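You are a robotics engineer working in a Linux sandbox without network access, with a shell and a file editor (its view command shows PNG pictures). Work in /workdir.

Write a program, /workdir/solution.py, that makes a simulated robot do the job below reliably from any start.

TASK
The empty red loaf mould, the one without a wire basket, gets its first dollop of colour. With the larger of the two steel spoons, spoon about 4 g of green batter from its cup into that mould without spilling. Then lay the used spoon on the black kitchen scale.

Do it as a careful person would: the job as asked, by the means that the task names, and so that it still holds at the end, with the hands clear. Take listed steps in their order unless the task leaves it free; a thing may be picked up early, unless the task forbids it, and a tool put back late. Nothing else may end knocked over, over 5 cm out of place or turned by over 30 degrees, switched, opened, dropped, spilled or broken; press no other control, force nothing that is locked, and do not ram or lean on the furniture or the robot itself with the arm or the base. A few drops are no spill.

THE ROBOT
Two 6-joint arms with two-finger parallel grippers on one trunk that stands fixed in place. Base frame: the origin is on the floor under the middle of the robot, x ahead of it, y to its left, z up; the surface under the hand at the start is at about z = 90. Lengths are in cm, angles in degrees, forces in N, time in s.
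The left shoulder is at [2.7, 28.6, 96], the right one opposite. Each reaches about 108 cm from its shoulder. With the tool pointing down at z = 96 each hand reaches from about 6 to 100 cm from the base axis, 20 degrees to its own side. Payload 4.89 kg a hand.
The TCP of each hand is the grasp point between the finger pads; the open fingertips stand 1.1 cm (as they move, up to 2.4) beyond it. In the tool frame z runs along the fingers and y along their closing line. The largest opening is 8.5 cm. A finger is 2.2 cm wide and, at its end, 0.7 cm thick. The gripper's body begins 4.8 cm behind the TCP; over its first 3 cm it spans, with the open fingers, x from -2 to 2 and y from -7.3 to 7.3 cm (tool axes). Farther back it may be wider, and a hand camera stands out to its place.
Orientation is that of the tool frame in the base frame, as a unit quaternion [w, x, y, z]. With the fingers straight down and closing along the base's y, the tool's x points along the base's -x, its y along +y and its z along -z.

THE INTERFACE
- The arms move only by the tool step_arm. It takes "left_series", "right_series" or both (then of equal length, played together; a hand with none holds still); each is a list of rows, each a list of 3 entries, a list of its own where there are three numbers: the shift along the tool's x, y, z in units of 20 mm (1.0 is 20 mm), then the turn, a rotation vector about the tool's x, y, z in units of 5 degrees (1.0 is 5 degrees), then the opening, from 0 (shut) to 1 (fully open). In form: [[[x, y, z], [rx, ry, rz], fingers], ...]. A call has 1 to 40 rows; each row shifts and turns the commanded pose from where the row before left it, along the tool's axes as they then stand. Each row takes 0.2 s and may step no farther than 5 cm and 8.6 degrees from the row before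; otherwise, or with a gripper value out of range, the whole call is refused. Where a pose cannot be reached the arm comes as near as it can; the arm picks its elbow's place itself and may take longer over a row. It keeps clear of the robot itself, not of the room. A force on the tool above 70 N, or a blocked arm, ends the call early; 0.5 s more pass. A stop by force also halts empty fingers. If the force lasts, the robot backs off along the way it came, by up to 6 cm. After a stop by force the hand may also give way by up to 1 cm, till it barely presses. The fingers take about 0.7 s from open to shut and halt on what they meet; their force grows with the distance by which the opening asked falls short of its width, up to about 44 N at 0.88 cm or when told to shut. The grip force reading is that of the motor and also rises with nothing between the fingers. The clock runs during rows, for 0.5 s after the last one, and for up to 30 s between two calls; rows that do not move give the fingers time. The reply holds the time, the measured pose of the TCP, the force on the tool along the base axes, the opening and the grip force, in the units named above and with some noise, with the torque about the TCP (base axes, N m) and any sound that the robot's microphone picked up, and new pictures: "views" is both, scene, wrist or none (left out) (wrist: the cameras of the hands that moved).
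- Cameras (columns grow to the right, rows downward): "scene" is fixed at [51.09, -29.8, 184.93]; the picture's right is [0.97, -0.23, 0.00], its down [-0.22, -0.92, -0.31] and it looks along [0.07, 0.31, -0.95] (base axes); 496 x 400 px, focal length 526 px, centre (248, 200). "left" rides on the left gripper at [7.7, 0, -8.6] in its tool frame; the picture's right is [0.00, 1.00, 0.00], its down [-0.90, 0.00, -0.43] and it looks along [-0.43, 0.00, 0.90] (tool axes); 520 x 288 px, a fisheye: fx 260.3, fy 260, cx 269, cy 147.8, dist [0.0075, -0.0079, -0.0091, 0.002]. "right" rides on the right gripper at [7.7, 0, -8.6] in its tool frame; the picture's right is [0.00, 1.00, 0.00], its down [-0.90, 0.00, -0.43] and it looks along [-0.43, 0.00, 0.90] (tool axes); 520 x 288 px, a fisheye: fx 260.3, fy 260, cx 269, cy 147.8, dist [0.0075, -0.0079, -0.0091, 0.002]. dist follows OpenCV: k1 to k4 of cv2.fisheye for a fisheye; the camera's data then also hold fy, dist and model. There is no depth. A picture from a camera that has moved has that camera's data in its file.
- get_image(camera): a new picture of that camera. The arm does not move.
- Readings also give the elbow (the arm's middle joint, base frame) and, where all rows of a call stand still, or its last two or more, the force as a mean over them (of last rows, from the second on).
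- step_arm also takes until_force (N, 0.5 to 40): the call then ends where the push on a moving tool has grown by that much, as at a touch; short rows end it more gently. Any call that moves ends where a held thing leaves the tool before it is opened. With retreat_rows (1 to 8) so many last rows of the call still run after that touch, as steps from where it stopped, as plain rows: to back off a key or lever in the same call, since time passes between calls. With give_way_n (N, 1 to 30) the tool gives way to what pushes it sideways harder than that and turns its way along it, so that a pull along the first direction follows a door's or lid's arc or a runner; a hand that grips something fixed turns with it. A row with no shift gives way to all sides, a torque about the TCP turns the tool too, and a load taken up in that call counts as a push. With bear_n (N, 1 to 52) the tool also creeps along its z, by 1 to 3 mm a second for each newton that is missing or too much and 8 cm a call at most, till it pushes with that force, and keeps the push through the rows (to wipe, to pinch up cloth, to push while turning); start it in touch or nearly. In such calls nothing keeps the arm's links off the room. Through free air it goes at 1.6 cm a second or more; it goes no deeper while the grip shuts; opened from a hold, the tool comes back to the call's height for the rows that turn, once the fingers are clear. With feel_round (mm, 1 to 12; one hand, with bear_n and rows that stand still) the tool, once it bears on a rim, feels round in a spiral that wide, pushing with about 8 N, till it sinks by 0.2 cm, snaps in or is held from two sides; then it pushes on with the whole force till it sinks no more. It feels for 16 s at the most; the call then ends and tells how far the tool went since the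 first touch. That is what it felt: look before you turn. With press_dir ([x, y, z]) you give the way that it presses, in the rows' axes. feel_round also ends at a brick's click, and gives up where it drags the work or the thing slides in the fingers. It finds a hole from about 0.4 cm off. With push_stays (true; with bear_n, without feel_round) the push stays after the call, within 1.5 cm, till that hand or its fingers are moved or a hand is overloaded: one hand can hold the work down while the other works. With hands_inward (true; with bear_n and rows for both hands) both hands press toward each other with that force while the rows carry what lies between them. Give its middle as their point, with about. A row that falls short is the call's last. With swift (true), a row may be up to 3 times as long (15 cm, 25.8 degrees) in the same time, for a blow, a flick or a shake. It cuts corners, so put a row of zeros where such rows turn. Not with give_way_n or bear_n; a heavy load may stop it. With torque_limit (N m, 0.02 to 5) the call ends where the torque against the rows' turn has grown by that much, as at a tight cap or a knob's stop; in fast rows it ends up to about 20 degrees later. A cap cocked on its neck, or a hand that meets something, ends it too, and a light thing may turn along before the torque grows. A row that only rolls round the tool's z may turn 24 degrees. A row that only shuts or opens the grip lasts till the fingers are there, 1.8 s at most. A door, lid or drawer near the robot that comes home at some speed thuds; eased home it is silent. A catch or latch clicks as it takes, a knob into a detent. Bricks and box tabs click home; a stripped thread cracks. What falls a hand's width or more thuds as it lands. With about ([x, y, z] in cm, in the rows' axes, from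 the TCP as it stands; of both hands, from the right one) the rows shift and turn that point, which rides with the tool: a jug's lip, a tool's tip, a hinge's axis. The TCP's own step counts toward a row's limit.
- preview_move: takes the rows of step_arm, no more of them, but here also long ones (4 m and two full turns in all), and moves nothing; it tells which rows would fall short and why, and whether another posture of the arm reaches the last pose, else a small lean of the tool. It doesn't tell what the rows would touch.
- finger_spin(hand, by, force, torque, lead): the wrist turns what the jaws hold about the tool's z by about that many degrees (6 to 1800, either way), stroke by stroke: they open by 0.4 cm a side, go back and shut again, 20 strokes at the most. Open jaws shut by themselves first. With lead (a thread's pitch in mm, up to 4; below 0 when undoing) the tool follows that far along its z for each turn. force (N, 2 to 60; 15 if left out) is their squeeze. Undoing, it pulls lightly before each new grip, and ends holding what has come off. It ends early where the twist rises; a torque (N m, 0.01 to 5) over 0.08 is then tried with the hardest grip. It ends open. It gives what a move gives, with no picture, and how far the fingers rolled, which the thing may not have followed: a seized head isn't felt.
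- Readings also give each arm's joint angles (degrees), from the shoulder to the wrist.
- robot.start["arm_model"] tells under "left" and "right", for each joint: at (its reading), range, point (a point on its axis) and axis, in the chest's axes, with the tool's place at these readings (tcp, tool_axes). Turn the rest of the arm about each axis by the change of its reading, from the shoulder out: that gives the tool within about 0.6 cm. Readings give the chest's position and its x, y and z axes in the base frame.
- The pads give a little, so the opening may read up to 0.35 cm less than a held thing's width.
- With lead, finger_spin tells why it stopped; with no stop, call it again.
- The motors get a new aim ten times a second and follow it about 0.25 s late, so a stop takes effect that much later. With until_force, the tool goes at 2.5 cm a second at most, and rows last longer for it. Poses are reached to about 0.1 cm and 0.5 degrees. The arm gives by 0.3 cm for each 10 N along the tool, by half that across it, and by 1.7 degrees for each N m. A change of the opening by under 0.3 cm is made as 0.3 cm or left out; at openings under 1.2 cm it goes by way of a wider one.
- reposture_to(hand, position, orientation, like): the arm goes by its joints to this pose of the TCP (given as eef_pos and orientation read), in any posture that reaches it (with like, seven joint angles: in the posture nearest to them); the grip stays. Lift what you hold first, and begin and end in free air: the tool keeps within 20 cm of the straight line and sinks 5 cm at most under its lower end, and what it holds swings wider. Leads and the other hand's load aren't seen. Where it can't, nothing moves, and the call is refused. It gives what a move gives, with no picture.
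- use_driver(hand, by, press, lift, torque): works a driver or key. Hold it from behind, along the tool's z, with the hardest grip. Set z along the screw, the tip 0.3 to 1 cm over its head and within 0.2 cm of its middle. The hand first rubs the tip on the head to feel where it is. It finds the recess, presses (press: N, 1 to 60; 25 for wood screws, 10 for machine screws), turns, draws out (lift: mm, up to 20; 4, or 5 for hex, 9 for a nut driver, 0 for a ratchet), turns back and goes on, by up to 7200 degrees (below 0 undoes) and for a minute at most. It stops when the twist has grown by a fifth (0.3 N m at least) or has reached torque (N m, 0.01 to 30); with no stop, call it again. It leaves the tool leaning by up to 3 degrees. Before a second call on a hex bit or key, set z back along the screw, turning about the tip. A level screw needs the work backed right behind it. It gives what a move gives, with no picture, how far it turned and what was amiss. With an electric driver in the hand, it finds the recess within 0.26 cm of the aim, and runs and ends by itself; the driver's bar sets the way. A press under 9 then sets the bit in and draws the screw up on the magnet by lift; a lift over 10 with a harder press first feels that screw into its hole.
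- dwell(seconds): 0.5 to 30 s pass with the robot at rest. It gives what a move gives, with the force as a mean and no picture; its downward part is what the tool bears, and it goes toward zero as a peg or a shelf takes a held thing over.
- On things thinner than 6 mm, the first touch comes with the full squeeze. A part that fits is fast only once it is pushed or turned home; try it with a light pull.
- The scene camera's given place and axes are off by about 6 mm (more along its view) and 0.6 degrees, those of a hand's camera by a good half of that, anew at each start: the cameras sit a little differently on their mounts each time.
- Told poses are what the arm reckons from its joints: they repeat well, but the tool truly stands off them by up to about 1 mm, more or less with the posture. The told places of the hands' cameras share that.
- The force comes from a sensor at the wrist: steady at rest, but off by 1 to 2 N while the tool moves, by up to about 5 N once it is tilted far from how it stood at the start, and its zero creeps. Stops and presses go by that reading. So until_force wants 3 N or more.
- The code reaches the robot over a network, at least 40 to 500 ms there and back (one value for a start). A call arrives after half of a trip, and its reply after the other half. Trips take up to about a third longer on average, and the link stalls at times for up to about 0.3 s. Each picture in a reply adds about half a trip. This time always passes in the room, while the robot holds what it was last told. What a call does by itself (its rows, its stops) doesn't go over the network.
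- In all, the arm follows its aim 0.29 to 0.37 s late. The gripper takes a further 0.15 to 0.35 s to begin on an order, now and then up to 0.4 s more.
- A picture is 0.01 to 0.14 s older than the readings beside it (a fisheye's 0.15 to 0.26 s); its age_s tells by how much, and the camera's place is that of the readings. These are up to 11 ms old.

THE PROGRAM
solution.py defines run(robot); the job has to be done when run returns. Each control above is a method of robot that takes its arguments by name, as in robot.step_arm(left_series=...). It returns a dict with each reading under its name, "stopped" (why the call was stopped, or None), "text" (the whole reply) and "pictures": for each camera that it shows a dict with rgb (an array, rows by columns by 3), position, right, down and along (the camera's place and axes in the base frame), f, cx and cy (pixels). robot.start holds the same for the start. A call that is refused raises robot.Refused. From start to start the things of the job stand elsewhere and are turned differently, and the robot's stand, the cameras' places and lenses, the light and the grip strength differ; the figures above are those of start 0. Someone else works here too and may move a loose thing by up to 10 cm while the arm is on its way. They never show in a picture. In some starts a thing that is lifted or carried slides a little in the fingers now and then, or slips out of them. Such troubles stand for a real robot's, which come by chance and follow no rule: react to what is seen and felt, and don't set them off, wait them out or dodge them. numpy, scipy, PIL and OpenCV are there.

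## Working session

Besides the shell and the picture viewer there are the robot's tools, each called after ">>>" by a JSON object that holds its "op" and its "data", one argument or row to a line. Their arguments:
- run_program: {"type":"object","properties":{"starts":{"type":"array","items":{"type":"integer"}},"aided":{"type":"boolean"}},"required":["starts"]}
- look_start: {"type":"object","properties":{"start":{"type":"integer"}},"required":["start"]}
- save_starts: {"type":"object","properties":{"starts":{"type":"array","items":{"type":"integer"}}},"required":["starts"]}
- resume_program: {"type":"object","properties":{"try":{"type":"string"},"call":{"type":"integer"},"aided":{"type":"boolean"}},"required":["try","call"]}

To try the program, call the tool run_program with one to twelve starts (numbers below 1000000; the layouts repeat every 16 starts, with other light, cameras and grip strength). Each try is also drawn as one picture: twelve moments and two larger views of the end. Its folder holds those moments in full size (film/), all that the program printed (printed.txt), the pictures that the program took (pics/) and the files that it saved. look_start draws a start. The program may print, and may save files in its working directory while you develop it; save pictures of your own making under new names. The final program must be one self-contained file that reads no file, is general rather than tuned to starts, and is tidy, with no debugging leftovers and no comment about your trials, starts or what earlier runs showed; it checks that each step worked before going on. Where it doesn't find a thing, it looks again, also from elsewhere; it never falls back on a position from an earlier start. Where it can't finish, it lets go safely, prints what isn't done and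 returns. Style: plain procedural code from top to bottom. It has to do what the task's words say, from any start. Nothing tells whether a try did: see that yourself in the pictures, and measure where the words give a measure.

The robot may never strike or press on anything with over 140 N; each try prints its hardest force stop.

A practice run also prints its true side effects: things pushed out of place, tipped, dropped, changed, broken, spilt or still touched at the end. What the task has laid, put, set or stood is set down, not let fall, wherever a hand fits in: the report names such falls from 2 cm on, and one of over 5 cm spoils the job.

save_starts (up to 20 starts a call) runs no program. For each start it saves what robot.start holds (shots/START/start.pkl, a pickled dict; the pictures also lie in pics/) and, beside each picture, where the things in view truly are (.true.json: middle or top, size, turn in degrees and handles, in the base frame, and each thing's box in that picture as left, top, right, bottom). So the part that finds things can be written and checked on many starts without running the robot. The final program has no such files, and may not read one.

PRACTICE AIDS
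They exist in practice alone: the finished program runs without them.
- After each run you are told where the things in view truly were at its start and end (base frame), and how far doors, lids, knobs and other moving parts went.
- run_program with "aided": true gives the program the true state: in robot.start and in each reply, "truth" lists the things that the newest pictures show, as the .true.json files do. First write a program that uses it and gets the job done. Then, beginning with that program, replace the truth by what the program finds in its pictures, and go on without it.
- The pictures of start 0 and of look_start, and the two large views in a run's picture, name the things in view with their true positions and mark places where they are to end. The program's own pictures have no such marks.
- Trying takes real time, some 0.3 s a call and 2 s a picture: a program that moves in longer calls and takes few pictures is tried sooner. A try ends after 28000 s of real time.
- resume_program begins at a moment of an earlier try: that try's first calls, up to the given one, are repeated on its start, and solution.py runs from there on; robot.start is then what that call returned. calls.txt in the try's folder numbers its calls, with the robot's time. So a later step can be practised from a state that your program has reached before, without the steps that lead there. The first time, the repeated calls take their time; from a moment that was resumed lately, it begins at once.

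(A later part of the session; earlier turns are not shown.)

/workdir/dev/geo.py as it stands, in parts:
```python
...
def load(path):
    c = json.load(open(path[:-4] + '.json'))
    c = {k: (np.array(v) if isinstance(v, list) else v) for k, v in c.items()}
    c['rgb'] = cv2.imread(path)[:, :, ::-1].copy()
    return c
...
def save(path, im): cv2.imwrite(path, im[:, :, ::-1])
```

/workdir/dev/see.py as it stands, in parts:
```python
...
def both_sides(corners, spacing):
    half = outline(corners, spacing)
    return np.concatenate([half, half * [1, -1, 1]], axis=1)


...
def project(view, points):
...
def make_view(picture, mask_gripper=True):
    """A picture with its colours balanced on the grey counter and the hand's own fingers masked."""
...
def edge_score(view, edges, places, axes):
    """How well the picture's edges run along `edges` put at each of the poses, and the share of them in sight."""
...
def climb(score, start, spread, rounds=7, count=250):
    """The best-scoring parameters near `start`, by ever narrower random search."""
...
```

```bash
cd /workdir; cat dev/see.py; cat dev/t_scene.py; cat dev/geo.py; cat dev/e7.py
```

```text
import cv2
import numpy as np
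from scipy import fft
from scipy.spatial.transform import Rotation

COUNTER = 90.0
UP = np.array([0.0, 0.0, 1.0])


def heading(yaw):
    return np.array([np.cos(np.radians(yaw)), np.sin(np.radians(yaw)), 0.0])


def turned(yaw, pitch=0.0, roll=0.0):
    """Rotation matrices; positive pitch dips the x axis. The angles may be arrays."""
    angles = np.stack(np.broadcast_arrays(yaw, pitch, roll), -1)
    return Rotation.from_euler("ZYX", angles, degrees=True).as_matrix()


def outline(corners, spacing):
    """Points and tangents, evenly spaced along a polyline."""
    corners = np.asarray(corners, float)
    steps = np.diff(corners, axis=0)
    ends = np.r_[0, np.cumsum(np.linalg.norm(steps, axis=1))]
    at = np.arange(spacing / 2, ends[-1], spacing)
    piece = np.searchsorted(ends, at) - 1
    tangents = steps[piece] / np.diff(ends)[piece, None]
    return np.stack([corners[piece] + tangents * (at - ends[piece])[:, None], tangents])


def both_sides(corners, spacing):
    half = outline(corners, spacing)
    return np.concatenate([half, half * [1, -1, 1]], axis=1)


def patch(length, width, z, x=0.0):
    xs, ys = np.meshgrid(np.linspace(-0.5, 0.5, 13) * length + x, np.linspace(-0.5, 0.5, 5) * width)
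    return np.column_stack([xs.ravel(), ys.ravel(), np.full(xs.size, z)])


def box_edges(length, width, z, corner):
    a, b = length / 2, width / 2
    sides = both_sides([[corner - a, b, z], [a - corner, b, z]], 0.6)
    ends = [outline([[x, corner - b, z], [x, b - corner, z]], 0.4) for x in (-a, a)]
    return [sides, np.concatenate(ends, axis=1)]


def greenness(rgb):
    r, g, b = np.moveaxis(rgb, -1, 0)
    return np.clip(((g - np.maximum(r, b)) / (g + 12) - 0.12) / 0.15, 0, 1)


def redness(rgb):
    r, g, b = np.moveaxis(rgb, -1, 0)
    return np.clip(((r - g) / (r + 6) - 0.15) / 0.15, 0, 1) * (b > 0.8 * g - 3)


def darkness(rgb):
    return np.clip((0.75 - rgb.max(-1) / 128) / 0.25, 0, 1) * (1 - redness(rgb))


def greyness(rgb):
    return np.clip((0.33 - np.ptp(rgb, axis=-1) / (rgb.max(-1) + 20)) / 0.13, 0, 1)


ANGLES = np.linspace(0, np.pi, 25)
RIM = 1.6
BOWL_EDGE = np.column_stack([6.47 + 2.95 * np.cos(ANGLES), 1.9 * np.sin(ANGLES) * (1 - 0.14 * np.cos(ANGLES)), np.full(25, RIM)])[:-2]
HANDLE_EDGE = np.array([[-9.4, 0.0, 0.3], [-9.3, 0.35, 0.3], [-8.9, 0.56, 0.25], [-6.5, 0.57, 0.2], [-5, 0.52, 0.4], [-3, 0.44, 0.75], [0, 0.3, 1.35], [2, 0.24, 1.7], [3, 0.27, 1.65]])

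SPOON = dict(name="spoon", z=1.2, yaws=np.arange(0, 360, 3), colour=greyness, inside=patch(17, 0.4, 1.2), least=0.2,
             edges=[both_sides(BOWL_EDGE, 0.25), both_sides(HANDLE_EDGE, 0.3)])
CUP = dict(name="cup", z=10.0, yaws=[0], colour=greenness, inside=patch(5, 5, 7.5), least=0.2,
           edges=[both_sides(np.column_stack([4.32 * np.cos(ANGLES), 4.32 * np.sin(ANGLES), np.full(25, 10.0)]), 0.3)])
MOULD = dict(name="mould", z=9.5, yaws=np.arange(0, 180, 2), colour=redness, inside=patch(28, 8, 9.5), least=0.2,
             edges=box_edges(30.8, 10.4, 9.5, 0.2))
SCALE = dict(name="scale", z=1.8, yaws=np.arange(0, 180, 2), colour=darkness, inside=patch(19, 14, 1.8), least=0.2,
             edges=box_edges(22, 17, 1.6, 2.0))


def project(view, points):
    x, y, z = np.moveaxis((points - view["position"]) @ view["axes"], -1, 0)
    if "dist" in view:
        r = np.hypot(x, y) + 1e-9
        angle = np.arctan2(r, z)
        gain = angle * np.polyval([*view["dist"][::-1], 1], angle ** 2) / r
    else:
        gain = 1 / np.maximum(z, 1e-3)
    return view["cx"] + view["f"] * gain * x, view["cy"] + view.get("fy", view["f"]) * gain * y


def sample(image, u, v):
    flat = [np.asarray(c, np.float32).reshape(-1, np.shape(c)[-1]) for c in (u, v)]
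    return cv2.remap(image, *flat, cv2.INTER_LINEAR).reshape(np.shape(u) + image.shape[2:])


def edge_field(rgb, valid, blur):
    """Per pixel (cos, sin) of twice the edge's direction, fading to 0 where the contrast is only the counter's grain."""
    smooth = cv2.GaussianBlur(np.sqrt(rgb + 4), (0, 0), blur)
    gx, gy = cv2.Sobel(smooth, cv2.CV_32F, 1, 0), cv2.Sobel(smooth, cv2.CV_32F, 0, 1)
    xx, yy, xy = (gx * gx).sum(-1), (gy * gy).sum(-1), (gx * gy).sum(-1)
    grain = 6 * np.median((xx + yy)[valid]) if valid.any() else 1.0
    return (np.dstack([yy - xx, -2 * xy]) * (valid / (xx + yy + grain + 1e-3))[..., None]).astype(np.float32)


def make_view(picture, mask_gripper=True):
    """A picture with its colours balanced on the grey counter and the hand's own fingers masked."""
    view = dict(picture, axes=np.column_stack([picture["right"], picture["down"], picture["along"]]))
    rgb = picture["rgb"].astype(np.float32)
    v, u = np.indices(rgb.shape[:2])
    valid = (np.minimum(u, u[:, ::-1]) > 1) & (np.minimum(v, v[::-1]) > 1)
    if "dist" in picture:
        valid &= np.hypot(u - picture["cx"], v - picture["cy"]) < 272
        if mask_gripper:
            valid &= np.abs(u - picture["cx"]) > np.interp(v, [163, 164, 205, 225, 288], [-1, 70, 95, 145, 205])
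    grey = rgb[valid & (rgb.min(-1) > 0.65 * rgb.max(-1)) & (rgb.min(-1) > 45) & (rgb.max(-1) < 240)]
    if len(grey) > 500:
        rgb = rgb * np.float32(128 / np.median(grey, axis=0))
    view.update(rgb=rgb, valid=valid.astype(np.float32), field=edge_field(rgb, valid, 0.8))
    return view


def edge_score(view, edges, places, axes):
    """How well the picture's edges run along `edges` put at each of the poses, and the share of them in sight."""
    points = places[:, None] + edges[0] @ axes.transpose(0, 2, 1)
    u, v = project(view, points)
    u2, v2 = project(view, points + 0.1 * edges[1] @ axes.transpose(0, 2, 1))
    angle = 2 * np.arctan2(v2 - v, u2 - u)
    field, seen = sample(view["field"], u, v), sample(view["valid"], u, v).mean(-1)
    return (field[..., 0] * np.cos(angle) + field[..., 1] * np.sin(angle)).mean(-1) / np.maximum(seen, 0.4), seen


def climb(score, start, spread, rounds=7, count=250):
    """The best-scoring parameters near `start`, by ever narrower random search."""
    random = np.random.default_rng(0)
    best, spread = np.array(start, float), np.array(spread, float)
    for _ in range(rounds):
        tries = np.vstack([best, best + spread * random.normal(size=(count, len(best)))])
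        scores = score(tries)
        order = np.argsort(-scores)
        best, spread = tries[order[0]], 0.35 * spread + 0.5 * tries[order[:count // 15]].std(0)
    return best, scores[order[0]]


def refine(view, thing, guess):
    """Fits a thing that stands on the counter; gives (x, y, yaw) and how well it matches."""
    colour = thing["colour"](view["rgb"]).astype(np.float32) * view["valid"]

    def score(tries):
        places, axes = np.column_stack([tries[:, :2], np.full(len(tries), COUNTER)]), turned(tries[:, 2])
        parts = [np.maximum(edge_score(view, part, places, axes)[0], 0.01) for part in thing["edges"]]
        u, v = project(view, places[:, None] + thing["inside"] @ axes.transpose(0, 2, 1))
        share = sample(colour, u, v).mean(-1) / np.maximum(sample(view["valid"], u, v).mean(-1), 0.4)
        return np.prod(parts, axis=0) ** (1 / len(parts)) * share

    return climb(score, guess, [0.35, 0.35, 1.5 * (len(thing["yaws"]) > 1)])


def find(view, thing, centre, reach, count=3, cell=0.25):
    """The best matches of a thing within `reach` (x, y) of `centre`, best first, as (pose, score)."""
    size = max(np.abs(part[0, :, :2]).max() for part in thing["edges"]) + 2
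    xs, ys = (c + np.arange(-r - size, r + size, cell) for c, r in zip(centre, reach))
    grid = np.dstack([*np.meshgrid(xs, ys), np.full((len(ys), len(xs)), COUNTER + thing["z"])])
    u, v = project(view, grid)
    top, valid = sample(view["rgb"], u, v), cv2.erode(sample(view["valid"], u, v), np.ones((5, 5))) > 0.99
    shape = [fft.next_fast_len(n) for n in valid.shape]
    field = edge_field(top, valid, 0.9)
    edges = fft.fft2(field[..., 0] + 1j * field[..., 1], shape)
    colour = fft.fft2(np.where(valid, thing["colour"](top), 0.5).astype(np.float32), shape)

    def correlate(spectrum, points, weights):
        stencil = np.zeros(shape, np.complex64)
        np.add.at(stencil, tuple(np.round(points[:, 1::-1].T / cell).astype(int)), weights / len(points))
        return fft.ifft2(spectrum * np.conj(fft.fft2(stencil))).real[:len(ys), :len(xs)]

    best, best_yaw = np.zeros(valid.shape), np.zeros(valid.shape)
    for yaw in thing["yaws"]:
        axes = turned(yaw)
        parts = [np.maximum(correlate(edges, p, (t[:, 0] + 1j * t[:, 1]) ** 2), 0.01) for p, t in (part @ axes.T for part in thing["edges"])]
        score = np.prod(parts, axis=0) ** (1 / len(parts)) * correlate(colour, thing["inside"] @ axes.T, 1.0)
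        best, best_yaw = np.maximum(best, score), np.where(score > best, yaw, best_yaw)
    best[(np.abs(grid[..., :2] - centre[:2]) > reach).any(-1)] = 0
    found = []
    for _ in range(count):
        peak = np.unravel_index(best.argmax(), best.shape)
        found.append(refine(view, thing, [*grid[peak][:2], best_yaw[peak]]))
        best[np.linalg.norm(grid - grid[peak], axis=-1) < 2] = 0
    return sorted(found, key=lambda match: -match[1])
import sys, pickle, json, time
exec(open('dev/see.py').read())
np.set_printoptions(precision=1, suppress=True, linewidth=200)
names={'spoon':'spoon','cup':'cup of green batter','mould':'empty loaf mould','scale':'kitchen scale'}
for s in range(int(sys.argv[1]),int(sys.argv[2])):
    d=pickle.load(open(f'shots/{s}/start.pkl','rb'))
    T={t['name']:t for t in json.load(open(f'shots/{s}/pics/000_scene.true.json'))['things']}
    v=make_view(d['pictures']['scene']); out=f'{s:2d} '; t0=time.time()
    for th in (SPOON,CUP,MOULD,SCALE):
        t=T[names[th['name']]]
        f=find(v,th,np.array([75,15]),(32,62),count=4)
        e=[np.hypot(*(p[:2]-t['centre'][:2])) for p,_ in f]
        k=next((i for i in range(len(f)) if e[i]<3.5),None)
        other=next((sc for (p,sc),ee in zip(f,e) if ee>3.5),0)
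        if k is None: out+=f"| {th['name']} MISS best {f[0][1]:.2f} {f[0][0]}"; continue
        per={'spoon':360,'cup':1,'mould':180,'scale':180}[th['name']]
        dy=(f[k][0][2]-t['yaw']-(90 if th is SCALE else 0)+per/2)%per-per/2
        out+=f"| {th['name']} #{k} {f[k][1]:.2f}/{other:.2f} e{e[k]:.1f} y{dy:4.0f} "
    print(out,f'{time.time()-t0:.1f}s',flush=True)
import numpy as np, cv2, json
def load(path):
    c = json.load(open(path[:-4] + '.json'))
    c = {k: (np.array(v) if isinstance(v, list) else v) for k, v in c.items()}
    c['rgb'] = cv2.imread(path)[:, :, ::-1].copy()
    return c
def project(c, P):
    d = np.asarray(P, float) - c['position']
    x, y, z = d @ c['right'], d @ c['down'], d @ c['along']
    if c.get('model') == 'fisheye':
        r = np.hypot(x, y) + 1e-9; th = np.arctan2(r, z); k = c['dist']; t2 = th * th
        s = th * (1 + t2 * (k[0] + t2 * (k[1] + t2 * (k[2] + t2 * k[3])))) / r
        return np.stack([c['cx'] + c['f'] * s * x, c['cy'] + c['fy'] * s * y], -1)
    return np.stack([c['cx'] + c['f'] * x / z, c['cy'] + c['f'] * y / z], -1)
def rect(c, o, a, b, ra, rb, res, grid=True):
    A = np.arange(ra[0], ra[1], res); B = np.arange(rb[1], rb[0], -res)
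    P = np.asarray(o, float) + A[None, :, None] * np.asarray(a, float) + B[:, None, None] * np.asarray(b, float)
    uv = project(c, P).astype(np.float32)
    im = cv2.remap(c['rgb'], uv[..., 0], uv[..., 1], cv2.INTER_CUBIC)
    if grid:
        for x in range(int(np.ceil(ra[0])), int(ra[1]) + 1):
            for y in range(int(np.ceil(rb[0])), int(rb[1]) + 1):
                cv2.circle(im, (int((x - ra[0]) / res), int((rb[1] - y) / res)), 2 if (x % 5 or y % 5) else 4, (255, 255, 0) if x and y else (255, 0, 0), -1)
    return im
def save(path, im): cv2.imwrite(path, im[:, :, ::-1])
import time
def run(robot):
    st.r = robot.start; st.quiet = 1
    cup = np.array([60.9, -0.4, 95]); Y = -60
    cur = [69.1 + 6.45 * np.cos(np.radians(-42)), 53.1 + 6.45 * np.sin(np.radians(-42)), 106.65, -42, 0, 0]
    def mv(keys, views=None, **kw):
        nonlocal cur
        path = []; t0 = time.time(); s0 = st.r["t"]
        for k, n in keys:
            path += glide(cur, k, n); cur = list(k)
        r = go(robot, "left", path, 0, views=views, **kw)
        print("  real %.1f sim %.1f" % (time.time() - t0, r["t"] - s0), r["left_contact_force"], end=";")
        return r
    def at(z, th, u=0.5):
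        b = cup + heading(Y) * u
        return [b[0], b[1], z, Y, th, 0]
    mv([(at(104, 0), 14)], views="wrist")
    for i, (th, z, u, n) in enumerate([(50, 95, .8, 10), (50, 94.3, 1, 11), (50, 96, .6, 9), (60, 95, 0, 10), (60, 94, 0.3, 11), (45, 95.7, .8, 9), (50, 95, .8, 25), (50, 95, .8, 4), (50, 95, .8, 10)]):
        keys = [(at(103, th, u), 8), (at(z, th, u), 5), (at(z, th, u), 2), (at(103, th, u), n)]
        if i == 8:
            mv(keys, views="wrist")
            mv([(at(103, th, u), 1)], hold=10, views="wrist")
            keys = []
        r = mv(keys + [(at(104, 0), 8)], views="wrist", hold=1)
        print("\n", th, z, u, n, r["t"], thing(r, "spoon")["tilt"], thing(r, "cup of green batter")["centre"])
```

```bash
cd /workdir; cat dev/mont.py; python3 dev/mont.py v/a.png 3 1 shots/{1,2,4,5,6,7}/pics/000_scene.png; ls runs/008_start25 runs/008_start25/pics | head -60; cat runs/008_start25/calls.txt | head -50
```

```text
import sys
from PIL import Image, ImageDraw
# usage: mont.py out cols scale files...
out, cols, sc = sys.argv[1], int(sys.argv[2]), float(sys.argv[3])
ims = [Image.open(f).convert('RGB') for f in sys.argv[4:]]
w = int(max(i.width for i in ims) * sc); h = int(max(i.height for i in ims) * sc)
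W = Image.new('RGB', (w * cols, h * ((len(ims) + cols - 1) // cols)))
for k, (i, f) in enumerate(zip(ims, sys.argv[4:])):
    i = i.resize((int(i.width * sc), int(i.height * sc)), Image.BICUBIC)
    ImageDraw.Draw(i).text((5, 5), '/'.join(f.split('/')[-3::2]), fill=(255, 255, 0))
    W.paste(i, ((k % cols) * w, (k // cols) * h))
W.save(out)
runs/008_start25:
calls.txt
film
film.png
pics
printed.txt
solution.py

runs/008_start25/pics:
025_left.json
025_left.png
027_left.json
027_left.png
029_left.json
029_left.png
031_left.json
031_left.png
035_left.json
035_left.png
038_left.json
038_left.png
039_left.json
039_left.png
043_left.json
043_left.png
044_left.json
044_left.png
046_left.json
046_left.png
047_left.json
047_left.png
049_left.json
049_left.png
1 3.4 s step_arm
2 5.0 s step_arm
3 6.9 s step_arm
4 8.9 s step_arm
5 13.6 s step_arm
6 16.6 s step_arm
7 18.5 s step_arm
8 23.5 s step_arm
9 28.7 s step_arm
10 30.2 s step_arm
11 33.2 s step_arm
12 34.3 s step_arm
13 36.2 s step_arm
14 38.9 s step_arm
15 39.3 s get_image
16 40.7 s dwell
17 44.6 s step_arm
18 52.5 s step_arm
19 60.5 s step_arm
20 68.2 s step_arm
21 77.3 s step_arm
22 78.8 s step_arm
23 87.9 s step_arm
24 90.0 s step_arm
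25 97.8 s step_arm
26 106.8 s step_arm
27 109.6 s step_arm
28 116.2 s step_arm
29 122.3 s step_arm
30 125.5 s step_arm
31 128.3 s step_arm
```

View /workdir/v/a.png

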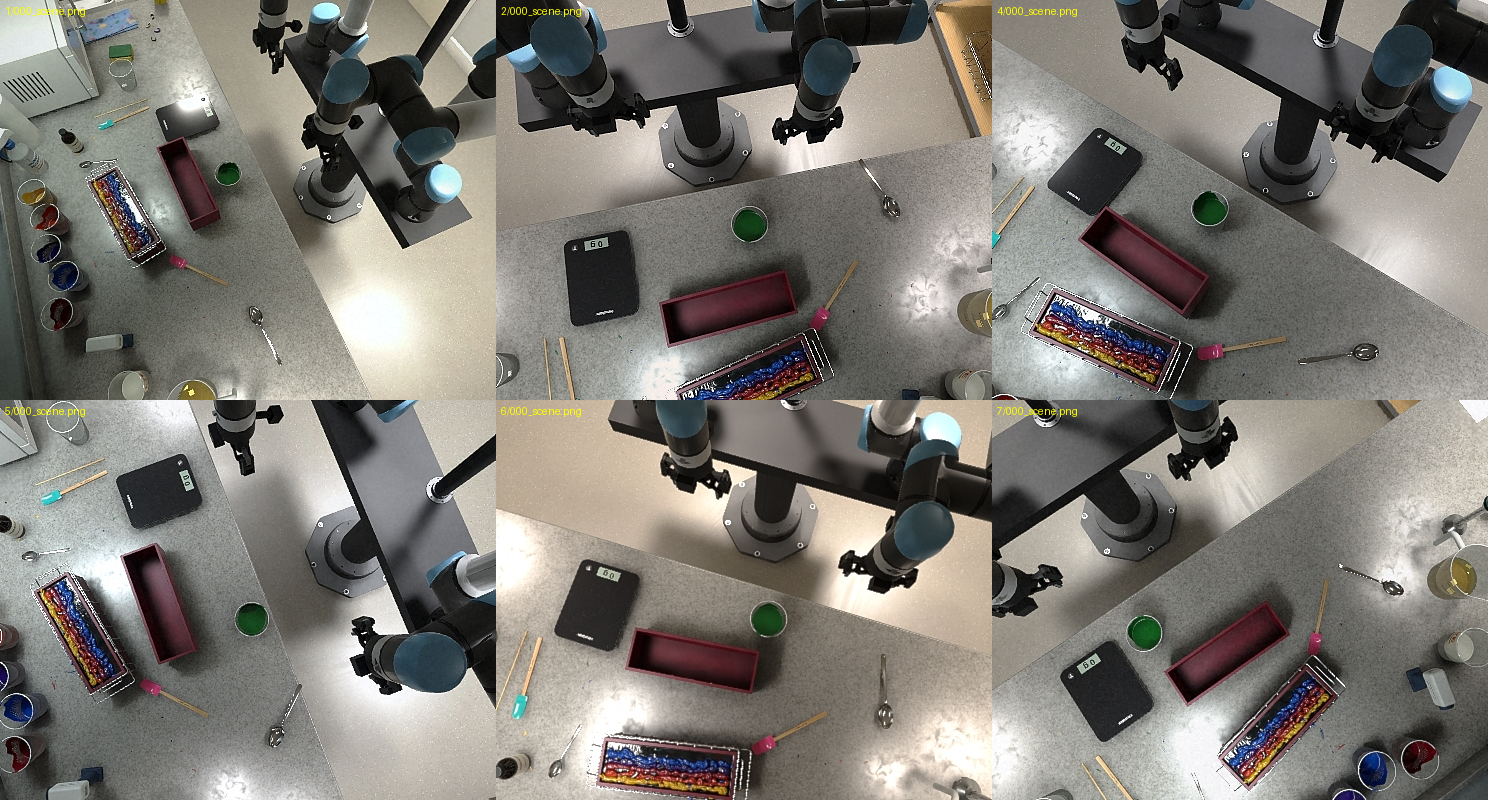

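```bash
cd /workdir; cat > dev/truths.py <<'E'
import json, glob, pickle
def truths(s):
    T={}
    for k in (s%16+16,s%16+32,s%16,s):
        for f in glob.glob(f'/workdir/shots/{k}/pics/000_*.true.json'):
            for t in json.load(open(f))['things']: T[t['name']]=t
    return T
E
python3 - <<'E'
import sys; sys.path.insert(0,'dev')
from truths import *
import numpy as np
for s in range(16):
    T=truths(s)
    f=lambda n:'%5.1f %5.1f %4.0f'%(*T[n]['centre'][:2],T[n]['yaw']) if n in T else '-'
    d=pickle.load(open(f'shots/{s}/start.pkl','rb'))
    print(s,'| spoon',f('spoon'),'| cup',f('cup of green batter')[:11],'| mould',f('empty loaf mould'),'| scale',f('kitchen scale')[:11],'| L',np.round(d['left_eef_pos']),'R',np.round(d['right_eef_pos']))
for s in (0,5):
  for n,t in truths(s).items(): print(s,n,t['centre'],t['size'],t['yaw'])
E
```

```text
0 | spoon  58.9  10.6   74 | cup  60.5 -10.1 | mould  78.4  -0.5  -98 | scale  70.0 -27.0 | L [ 53.  17. 114.] R [ 61. -36. 115.]
1 | spoon  78.7  62.1  -85 | cup  70.3  10.9 | mould  83.8   6.6   93 | scale  75.0 -22.0 | L [ 50.  26. 123.] R [ 46. -13. 118.]
2 | spoon  61.0  44.5   16 | cup  65.8   7.6 | mould  84.1  -1.3   93 | scale  70.0 -32.0 | L [ 51.  23. 113.] R [ 45. -16. 121.]
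3 | spoon  79.5  56.4  -36 | cup  72.0  10.0 | mould  86.5   8.5  -83 | scale  75.0 -22.0 | L [ 57.  38. 114.] R [ 54. -17. 117.]
4 | spoon  80.8  50.6  131 | cup  69.4   7.3 | mould  87.9   1.0  -91 | scale  75.0 -27.0 | L [ 48.  30. 120.] R [ 53. -18. 114.]
5 | spoon  63.6  46.0   42 | cup  63.3  18.0 | mould  85.0   5.0  -90 | scale  75.0 -27.0 | L [ 45.  33. 123.] R [ 53. -17. 118.]
6 | spoon  74.3  46.2   14 | cup  66.8  12.3 | mould  81.7  -2.3  -84 | scale  75.0 -32.0 | L [ 55.  30. 115.] R [ 46. -11. 116.]
7 | spoon  90.7  48.2   31 | cup  69.3  -9.2 | mould  85.0   5.0  -90 | scale  75.0 -27.0 | L [ 51.  24. 121.] R [ 52. -20. 115.]
8 | spoon  94.1  46.2   22 | cup  65.6   8.0 | mould  85.0   5.0  -90 | scale  75.0 -27.0 | L [ 46.  31. 122.] R [ 45. -16. 122.]
9 | spoon  69.1  53.1  -42 | cup  60.9  -0.4 | mould  80.0   5.0  -90 | scale  70.0 -27.0 | L [ 59.  29. 116.] R [ 46. -12. 123.]
10 | spoon  77.1  56.3 -177 | cup  56.0   5.0 | mould  80.9   6.6   87 | scale  70.0 -22.0 | L [ 57.  37. 114.] R [ 46. -11. 116.]
11 | spoon  59.3  22.3   88 | cup  69.6  15.5 | mould  82.5   2.4   95 | scale  75.0 -27.0 | L [ 51.  24. 116.] R [ 46. -13. 120.]
12 | spoon  72.2  35.8   55 | cup  61.0  12.2 | mould  82.0   1.7   91 | scale  75.0 -27.0 | L [ 49.  27. 116.] R [ 56. -23. 118.]
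13 | spoon  72.0  46.1  -38 | cup  66.1  12.1 | mould  90.0  10.0  -90 | scale  80.0 -22.0 | L [ 47.  31. 122.] R [ 55. -11. 114.]
14 | spoon  62.6  52.8  127 | cup  61.7  -7.0 | mould  88.5   1.7  -92 | scale  75.0 -27.0 | L [ 48.  29. 120.] R [ 54. -16. 118.]
15 | spoon  65.5  34.7   40 | cup  65.3  -4.5 | mould  84.8  -2.6  103 | scale  75.0 -32.0 | L [ 45.  15. 121.] R [ 52. -21. 115.]
0 spoon [58.9, 10.6, 90.9] [18.9, 3.9, 1.8] 74.0
0 cup of green batter [60.5, -10.1, 95.0] [8.8, 8.6, 10.0] 85.0
0 empty loaf mould [78.4, -0.5, 94.7] [30.8, 10.4, 9.5] -98.0Traceback (most recent call last):
  File "<stdin>", line 10, in <module>
KeyError: 'centre'
```

```bash
cd /workdir; python3 - <<'E'
import sys; sys.path.insert(0,'dev')
from truths import *
import numpy as np
for s in (5,):
  for n,t in truths(s).items(): print(s,n,t.get('centre',t.get('top')),t.get('size'),t.get('yaw'))
print(truths(5)['spoon'])
d=pickle.load(open(f'shots/5/start.pkl','rb'))
print(d.keys()); print({k:v for k,v in d['pictures']['left'].items() if k!='rgb'})
print(d['arm_model']['left'])
E
python3 dev/mont.py v/a.png 3 1 runs/008_start25/pics/0{25,27,29,31,35,38}_left.png shots/{1,2,4}/pics/000_left.png
```

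```text
5 spoon [63.6, 46.0, 90.9] [18.9, 3.9, 1.8] 42.0
5 cup of green batter [63.3, 18.0, 95.0] [8.8, 8.6, 10.0] -171.0
5 empty loaf mould [85.0, 5.0, 94.7] [30.8, 10.4, 9.5] -90.0
5 kitchen scale pan [76.8, -27.0, 91.8] [14.6, 14.0] -90.0
5 kitchen scale tare button [66.4, -32.5, 91.9] None None
5 kitchen scale [75.0, -27.0, 90.9] [17.0, 22.0, 1.8] -90.0
{'name': 'spoon', 'centre': [63.6, 46.0, 90.9], 'size': [18.9, 3.9, 1.8], 'yaw': 42.0, 'tilt': 0, 'foot_top_z': [90.0, 91.8], 'handles': [[61.7, 44.2, 90.8]], 'box': [301, 144, 357, 211]}
dict_keys(['stopped', 'text', 't', 'left_eef_pos', 'left_orientation', 'left_contact_force', 'left_ft_torque', 'left_opening', 'left_gripper_force', 'left_joint angles', 'left_elbow', 'right_eef_pos', 'right_orientation', 'right_contact_force', 'right_ft_torque', 'right_opening', 'right_gripper_force', 'right_joint angles', 'right_elbow', 'chest position', 'chest axes', 'pictures', 'arm_model'])
{'position': array([ 37.43,  33.33, 131.99]), 'right': array([0.0011, 1.    , 0.0017]), 'down': array([ 0.902 , -0.0017,  0.4318]), 'along': array([ 0.4318,  0.0011, -0.902 ]), 'f': 260.3, 'cx': 269.0, 'cy': 147.8, 'fy': 260.0, 'dist': array([ 0.0075, -0.0079, -0.0091,  0.002 ]), 'model': 'fisheye', 'age_s': 0.224}
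{'at': [-7.19, -13.87, 0.0, 88.57, 74.83, 90.05, -7.21], 'range': [[-170.0, 170.0], [-95.0, 112.0], [0.0, 0.0], [2.0, 164.0], [-66.0, 273.0], [-170.0, 170.0], [-175.0, 175.0]], 'point': [[6.0, 42.0, 0.0], [7.73, 28.31, 0.0], [7.73, 28.31, 0.0], [-4.02, 40.03, 41.26], [33.5, 44.76, 51.6], [35.09, 32.16, 51.6], [45.03, 33.43, 41.63]], 'axis': [[0.0, 0.0, -1.0], [-0.1252, 0.9921, 0.0], [0.0, 0.0, 0.0], [-0.1252, 0.9921, 0.0], [0.1252, -0.9921, 0.0], [0.9921, 0.1252, 0.0023], [-0.0021, -0.0011, 1.0]], 'slides': [False, False, False, False, False, False, False], 'tcp': [45.06, 33.44, 27.42], 'tool_axes': [[-1.0, 0.0003, -0.0021], [0.0003, 1.0, 0.0011], [0.0021, 0.0011, -1.0]]}
```

View /workdir/v/a.png

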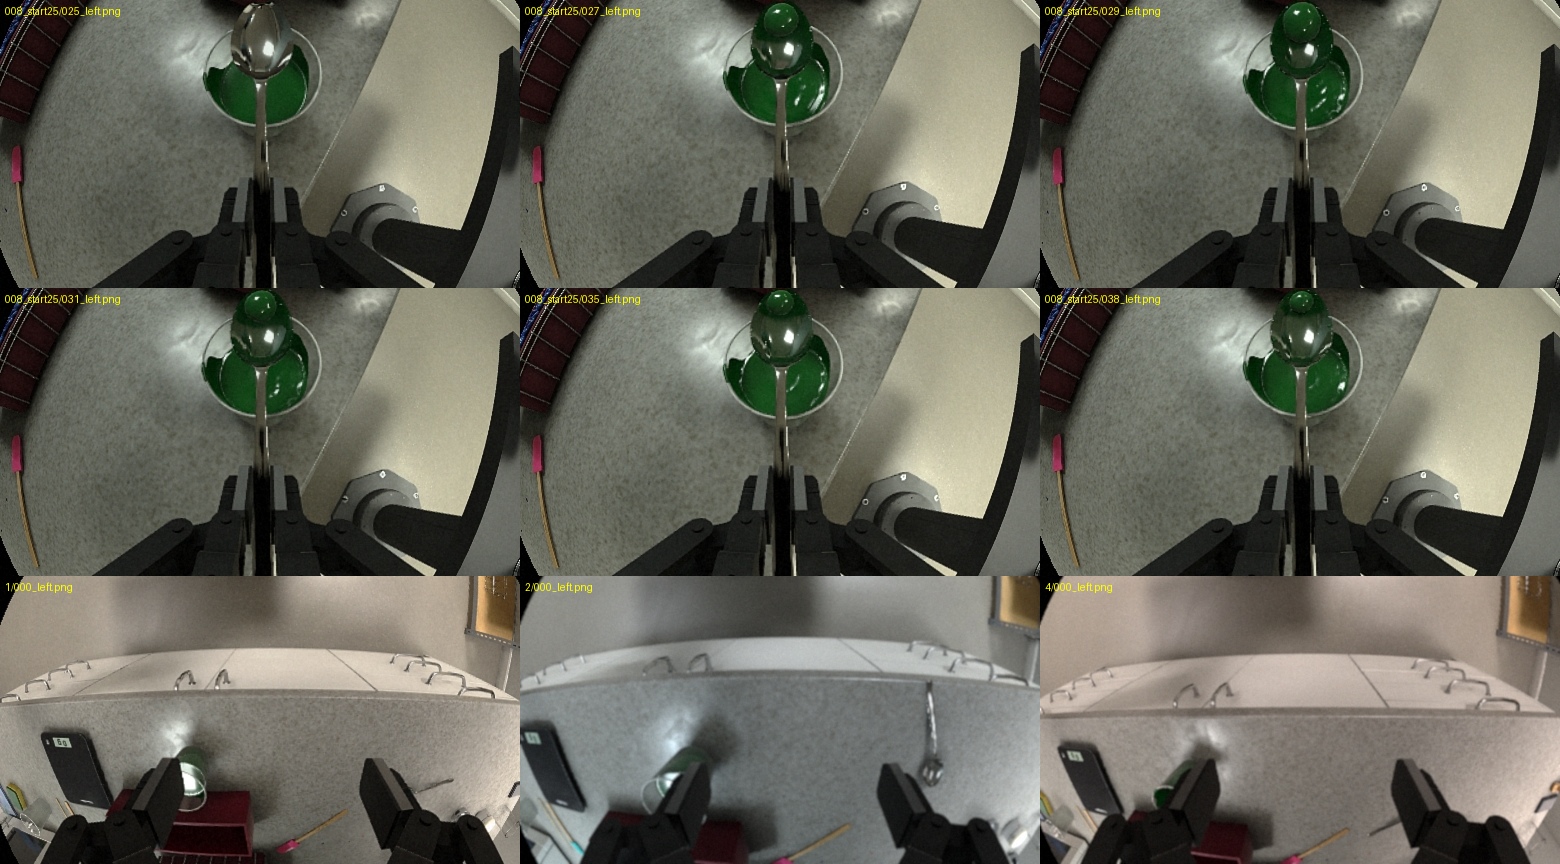

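```bash
cd /workdir; python3 - <<'E'
import sys, pickle, numpy as np, cv2
sys.path.insert(0,'dev'); import geo
out=[]
for s in (3,9,10,13):
    d=pickle.load(open(f'shots/{s}/start.pkl','rb')); c=dict(d['pictures']['left'])
    im=c['rgb'].astype(np.float32)/255
    im=(im**0.6*255).astype(np.uint8)[150:288,60:480]
    K=3.6
    im=cv2.resize(im,None,fx=K,fy=K,interpolation=cv2.INTER_CUBIC)
    cam=dict(c,position=np.array([7.7,0,-8.6]),right=np.array([0,1,0.]),down=np.array([-0.902,0,-0.4318]),along=np.array([-0.4318,0,0.902]))
    if s in (3,9):
      for sg in (1,-1):
        P=np.array([[1.1,4.26*sg,-2.65],[1.1,4.26*sg,1.1],[1.1,4.96*sg,1.1],[1.1,4.96*sg,-2.65]])
        uv=(geo.project(cam,P)-[60,150]+0.5)*K
        cv2.polylines(im,[uv.astype(np.int32)],False,(255,0,0),1)
        P=np.array([[1.1,4.26*sg,1.1],[-1.1,4.26*sg,1.1],[-1.1,4.26*sg,-2.65]])
        uv=(geo.project(cam,P)-[60,150]+0.5)*K
        cv2.polylines(im,[uv.astype(np.int32)],False,(0,255,0),1)
    out.append(im); print(c['f'],c['fy'],c['cx'],c['cy'],c['dist'])
geo.save('v/a.png',np.vstack(out[:3]))
E
```

```text
260.3 260.0 269.0 147.8 [ 0.0075 -0.0079 -0.0091  0.002 ]
260.3 260.0 269.0 147.8 [ 0.0075 -0.0079 -0.0091  0.002 ]
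260.3 260.0 269.0 147.8 [ 0.0075 -0.0079 -0.0091  0.002 ]
260.3 260.0 269.0 147.8 [ 0.0075 -0.0079 -0.0091  0.002 ]
```

View /workdir/v/a.png

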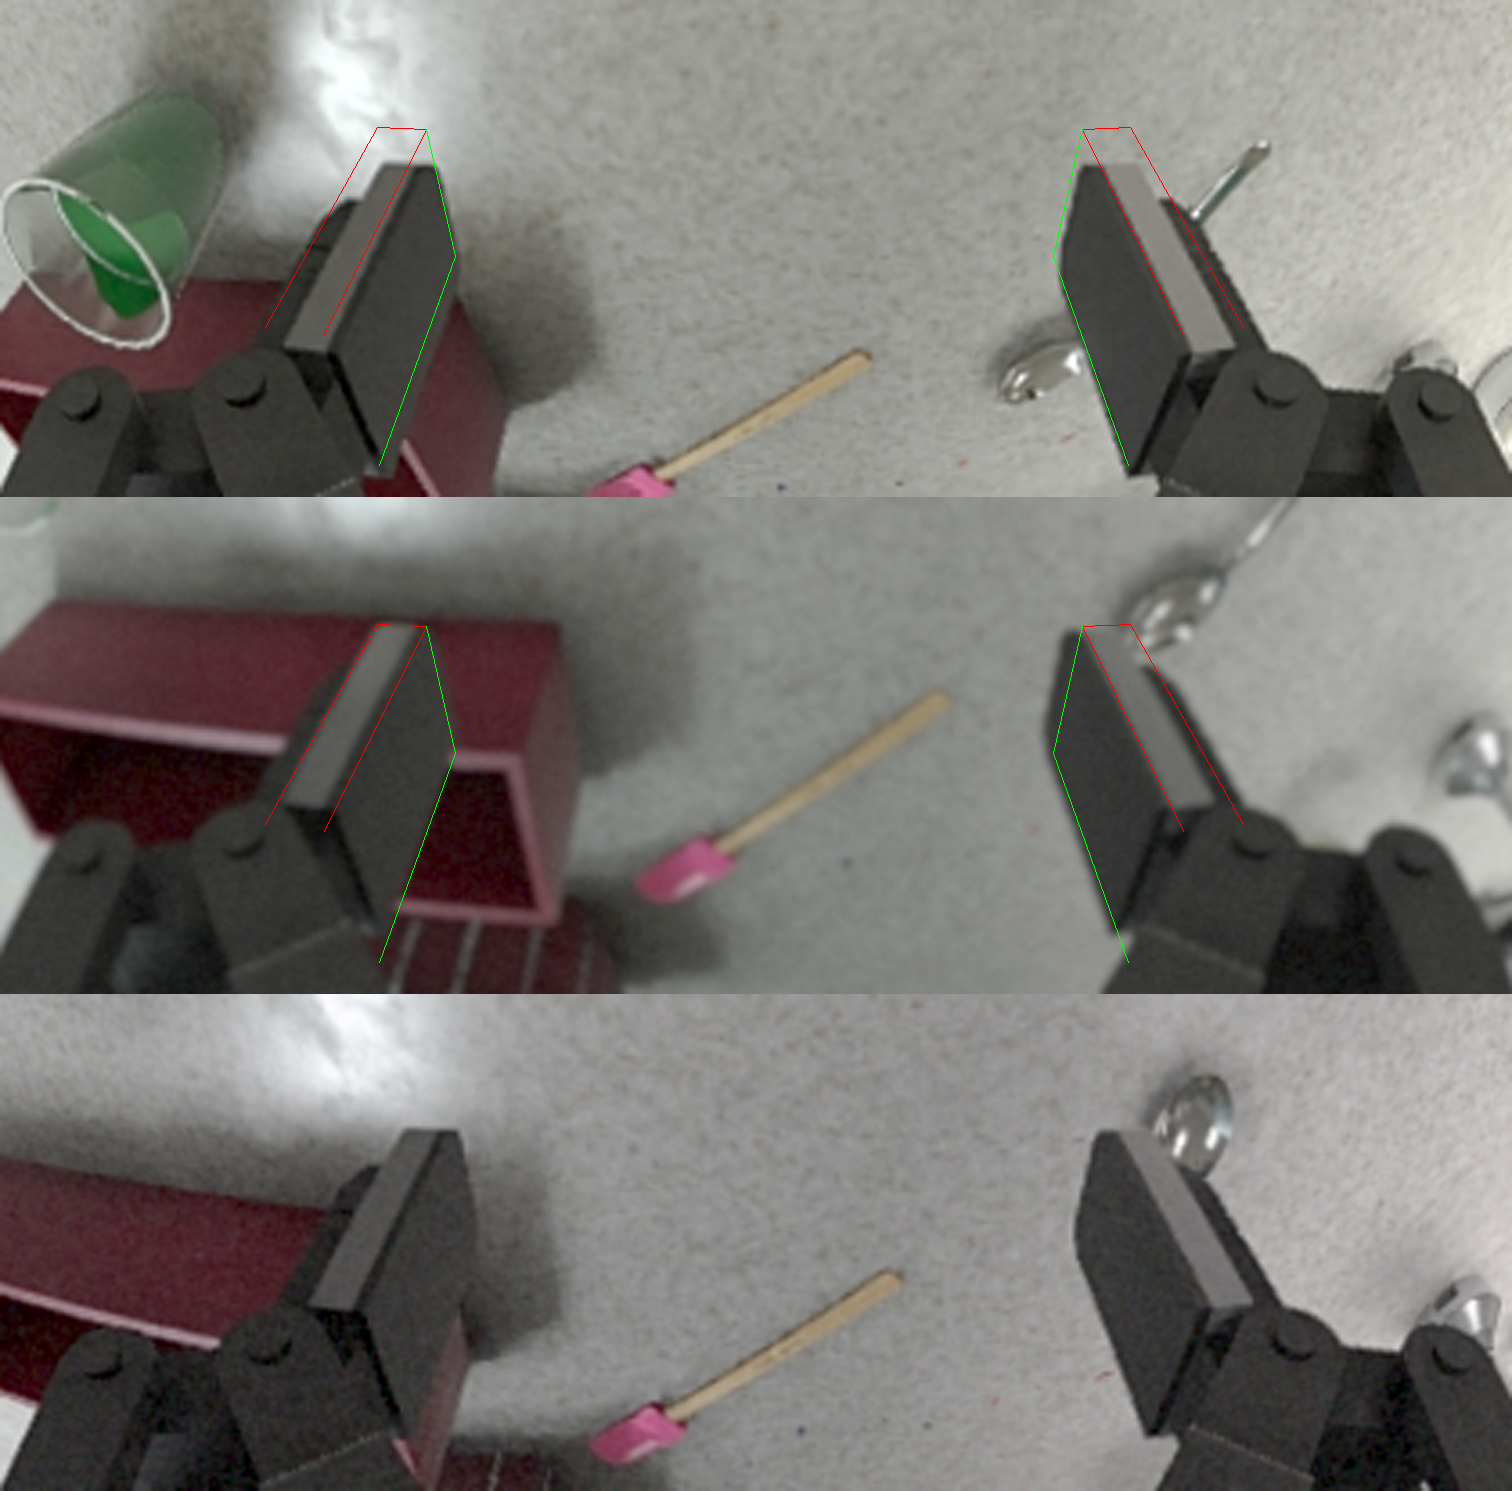

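```bash
cd /workdir; cat > dev/t_fing.py <<'E'
import sys, pickle, time
exec(open('dev/see.py').read())
np.set_printoptions(precision=2, suppress=True, linewidth=200)
def pose_of(r, hand):
    w, x, y, z = r[hand + "_orientation"]
    return np.array(r[hand + "_eef_pos"], float), Rotation.from_quat([x, y, z, w]).as_matrix()
def model(yi=4.26,ya=4.42,yb=5.05,z0=1.1,z1=-2.65,h=1.1):
    return np.concatenate([both_sides(c,0.15) for c in (
      [[h,yb,z0],[h,yi,z0],[-h,yi,z0],[-h,yi,z1]], [[h,ya,z0],[h,ya,z1],[h,yb,z1],[h,yb,z0]])],axis=1)
V=[]
for s in range(56):
    d=pickle.load(open(f'shots/{s}/start.pkl','rb'))
    for hand in ('left','right'):
        V.append((s,hand,make_view(d['pictures'][hand],False),*pose_of(d,hand)))
def fit(v,p,R,E,start=(0,0,0),spread=0.35):
    sc=lambda t: edge_score(v,E,p-t@R.T,np.broadcast_to(R,(len(t),3,3)))[0]
    return climb(sc,start,[spread]*3,rounds=7,count=600)
par=dict(yi=4.26,ya=4.42,yb=5.05,z0=1.1,z1=-2.65,h=1.1)
for it in range(2):
    E=model(**par)
    F=[fit(v,p,R,E) for s,h,v,p,R in V]
    O=np.array([f[0] for f in F]); S=np.array([f[1] for f in F])
    print(par,'mean',O.mean(0),'sd',O.std(0),'score',np.percentile(S,[0,5,25,50,100]))
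    for k in ('ya','yb','z1'):
        c=par[k]+np.linspace(-.15,.15,13)
        sc=[np.mean([edge_score(v,model(**{**par,k:x}),(p-R@o)[None],R[None])[0][0] for (s,h,v,p,R),o in zip(V,O)]) for x in c]
        par[k]=round(float(c[np.argmax(sc)]),3)
print(np.c_[[v[0] for v in V],O,S][::2][:30])
E
time python3 dev/t_fing.py
```

```text
{'yi': 4.26, 'ya': 4.42, 'yb': 5.05, 'z0': 1.1, 'z1': -2.65, 'h': 1.1} mean [0.05 0.02 0.04] sd [0.29 0.24 0.38] score [0.51 0.6  0.65 0.67 0.78]
{'yi': 4.26, 'ya': 4.445, 'yb': 4.975, 'z0': 1.1, 'z1': -2.5, 'h': 1.1} mean [0.02 0.03 0.12] sd [0.29 0.24 0.37] score [0.68 0.72 0.75 0.77 0.86]
[[ 0.   -0.05 -0.34  0.2   0.76]
 [ 1.   -0.45 -0.26  0.26  0.78]
 [ 2.    0.17 -0.37 -0.23  0.74]
 [ 3.    0.48 -0.07  0.11  0.76]
 [ 4.   -0.22  0.08  0.05  0.78]
 [ 5.    0.06  0.48  0.45  0.76]
 [ 6.    0.25  0.11  0.61  0.68]
 [ 7.    0.1   0.16  0.12  0.78]
 [ 8.    0.69  0.09 -0.77  0.77]
 [ 9.    0.2  -0.04 -0.4   0.74]
 [10.    0.02 -0.26 -0.21  0.68]
 [11.   -0.2  -0.31 -0.07  0.77]
 [12.   -0.19 -0.29  0.02  0.79]
 [13.    0.57  0.23 -0.62  0.81]
 [14.    0.07 -0.31  0.5   0.81]
 [15.    0.2  -0.41  0.73  0.79]
 [16.    0.17 -0.27  0.2   0.74]
 [17.   -0.08  0.18 -0.2   0.75]
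 [18.    0.13  0.03  0.3   0.75]
 [19.   -0.23  0.07 -0.03  0.75]
 [20.   -0.04  0.27  0.5   0.77]
 [21.    0.27  0.13  0.5   0.75]
 [22.    0.28  0.01 -0.12  0.79]
 [23.   -0.17 -0.13 -0.07  0.83]
 [24.    0.27  0.17 -0.16  0.85]
 [25.    0.72  0.46 -0.62  0.73]
 [26.   -0.14 -0.23 -0.1   0.78]
 [27.    0.17 -0.04 -0.16  0.76]
 [28.    0.31  0.05 -0.62  0.81]
 [29.    0.05 -0.16  0.14  0.78]]
real	0m54.134s
user	0m50.101s
sys	0m6.245s
```

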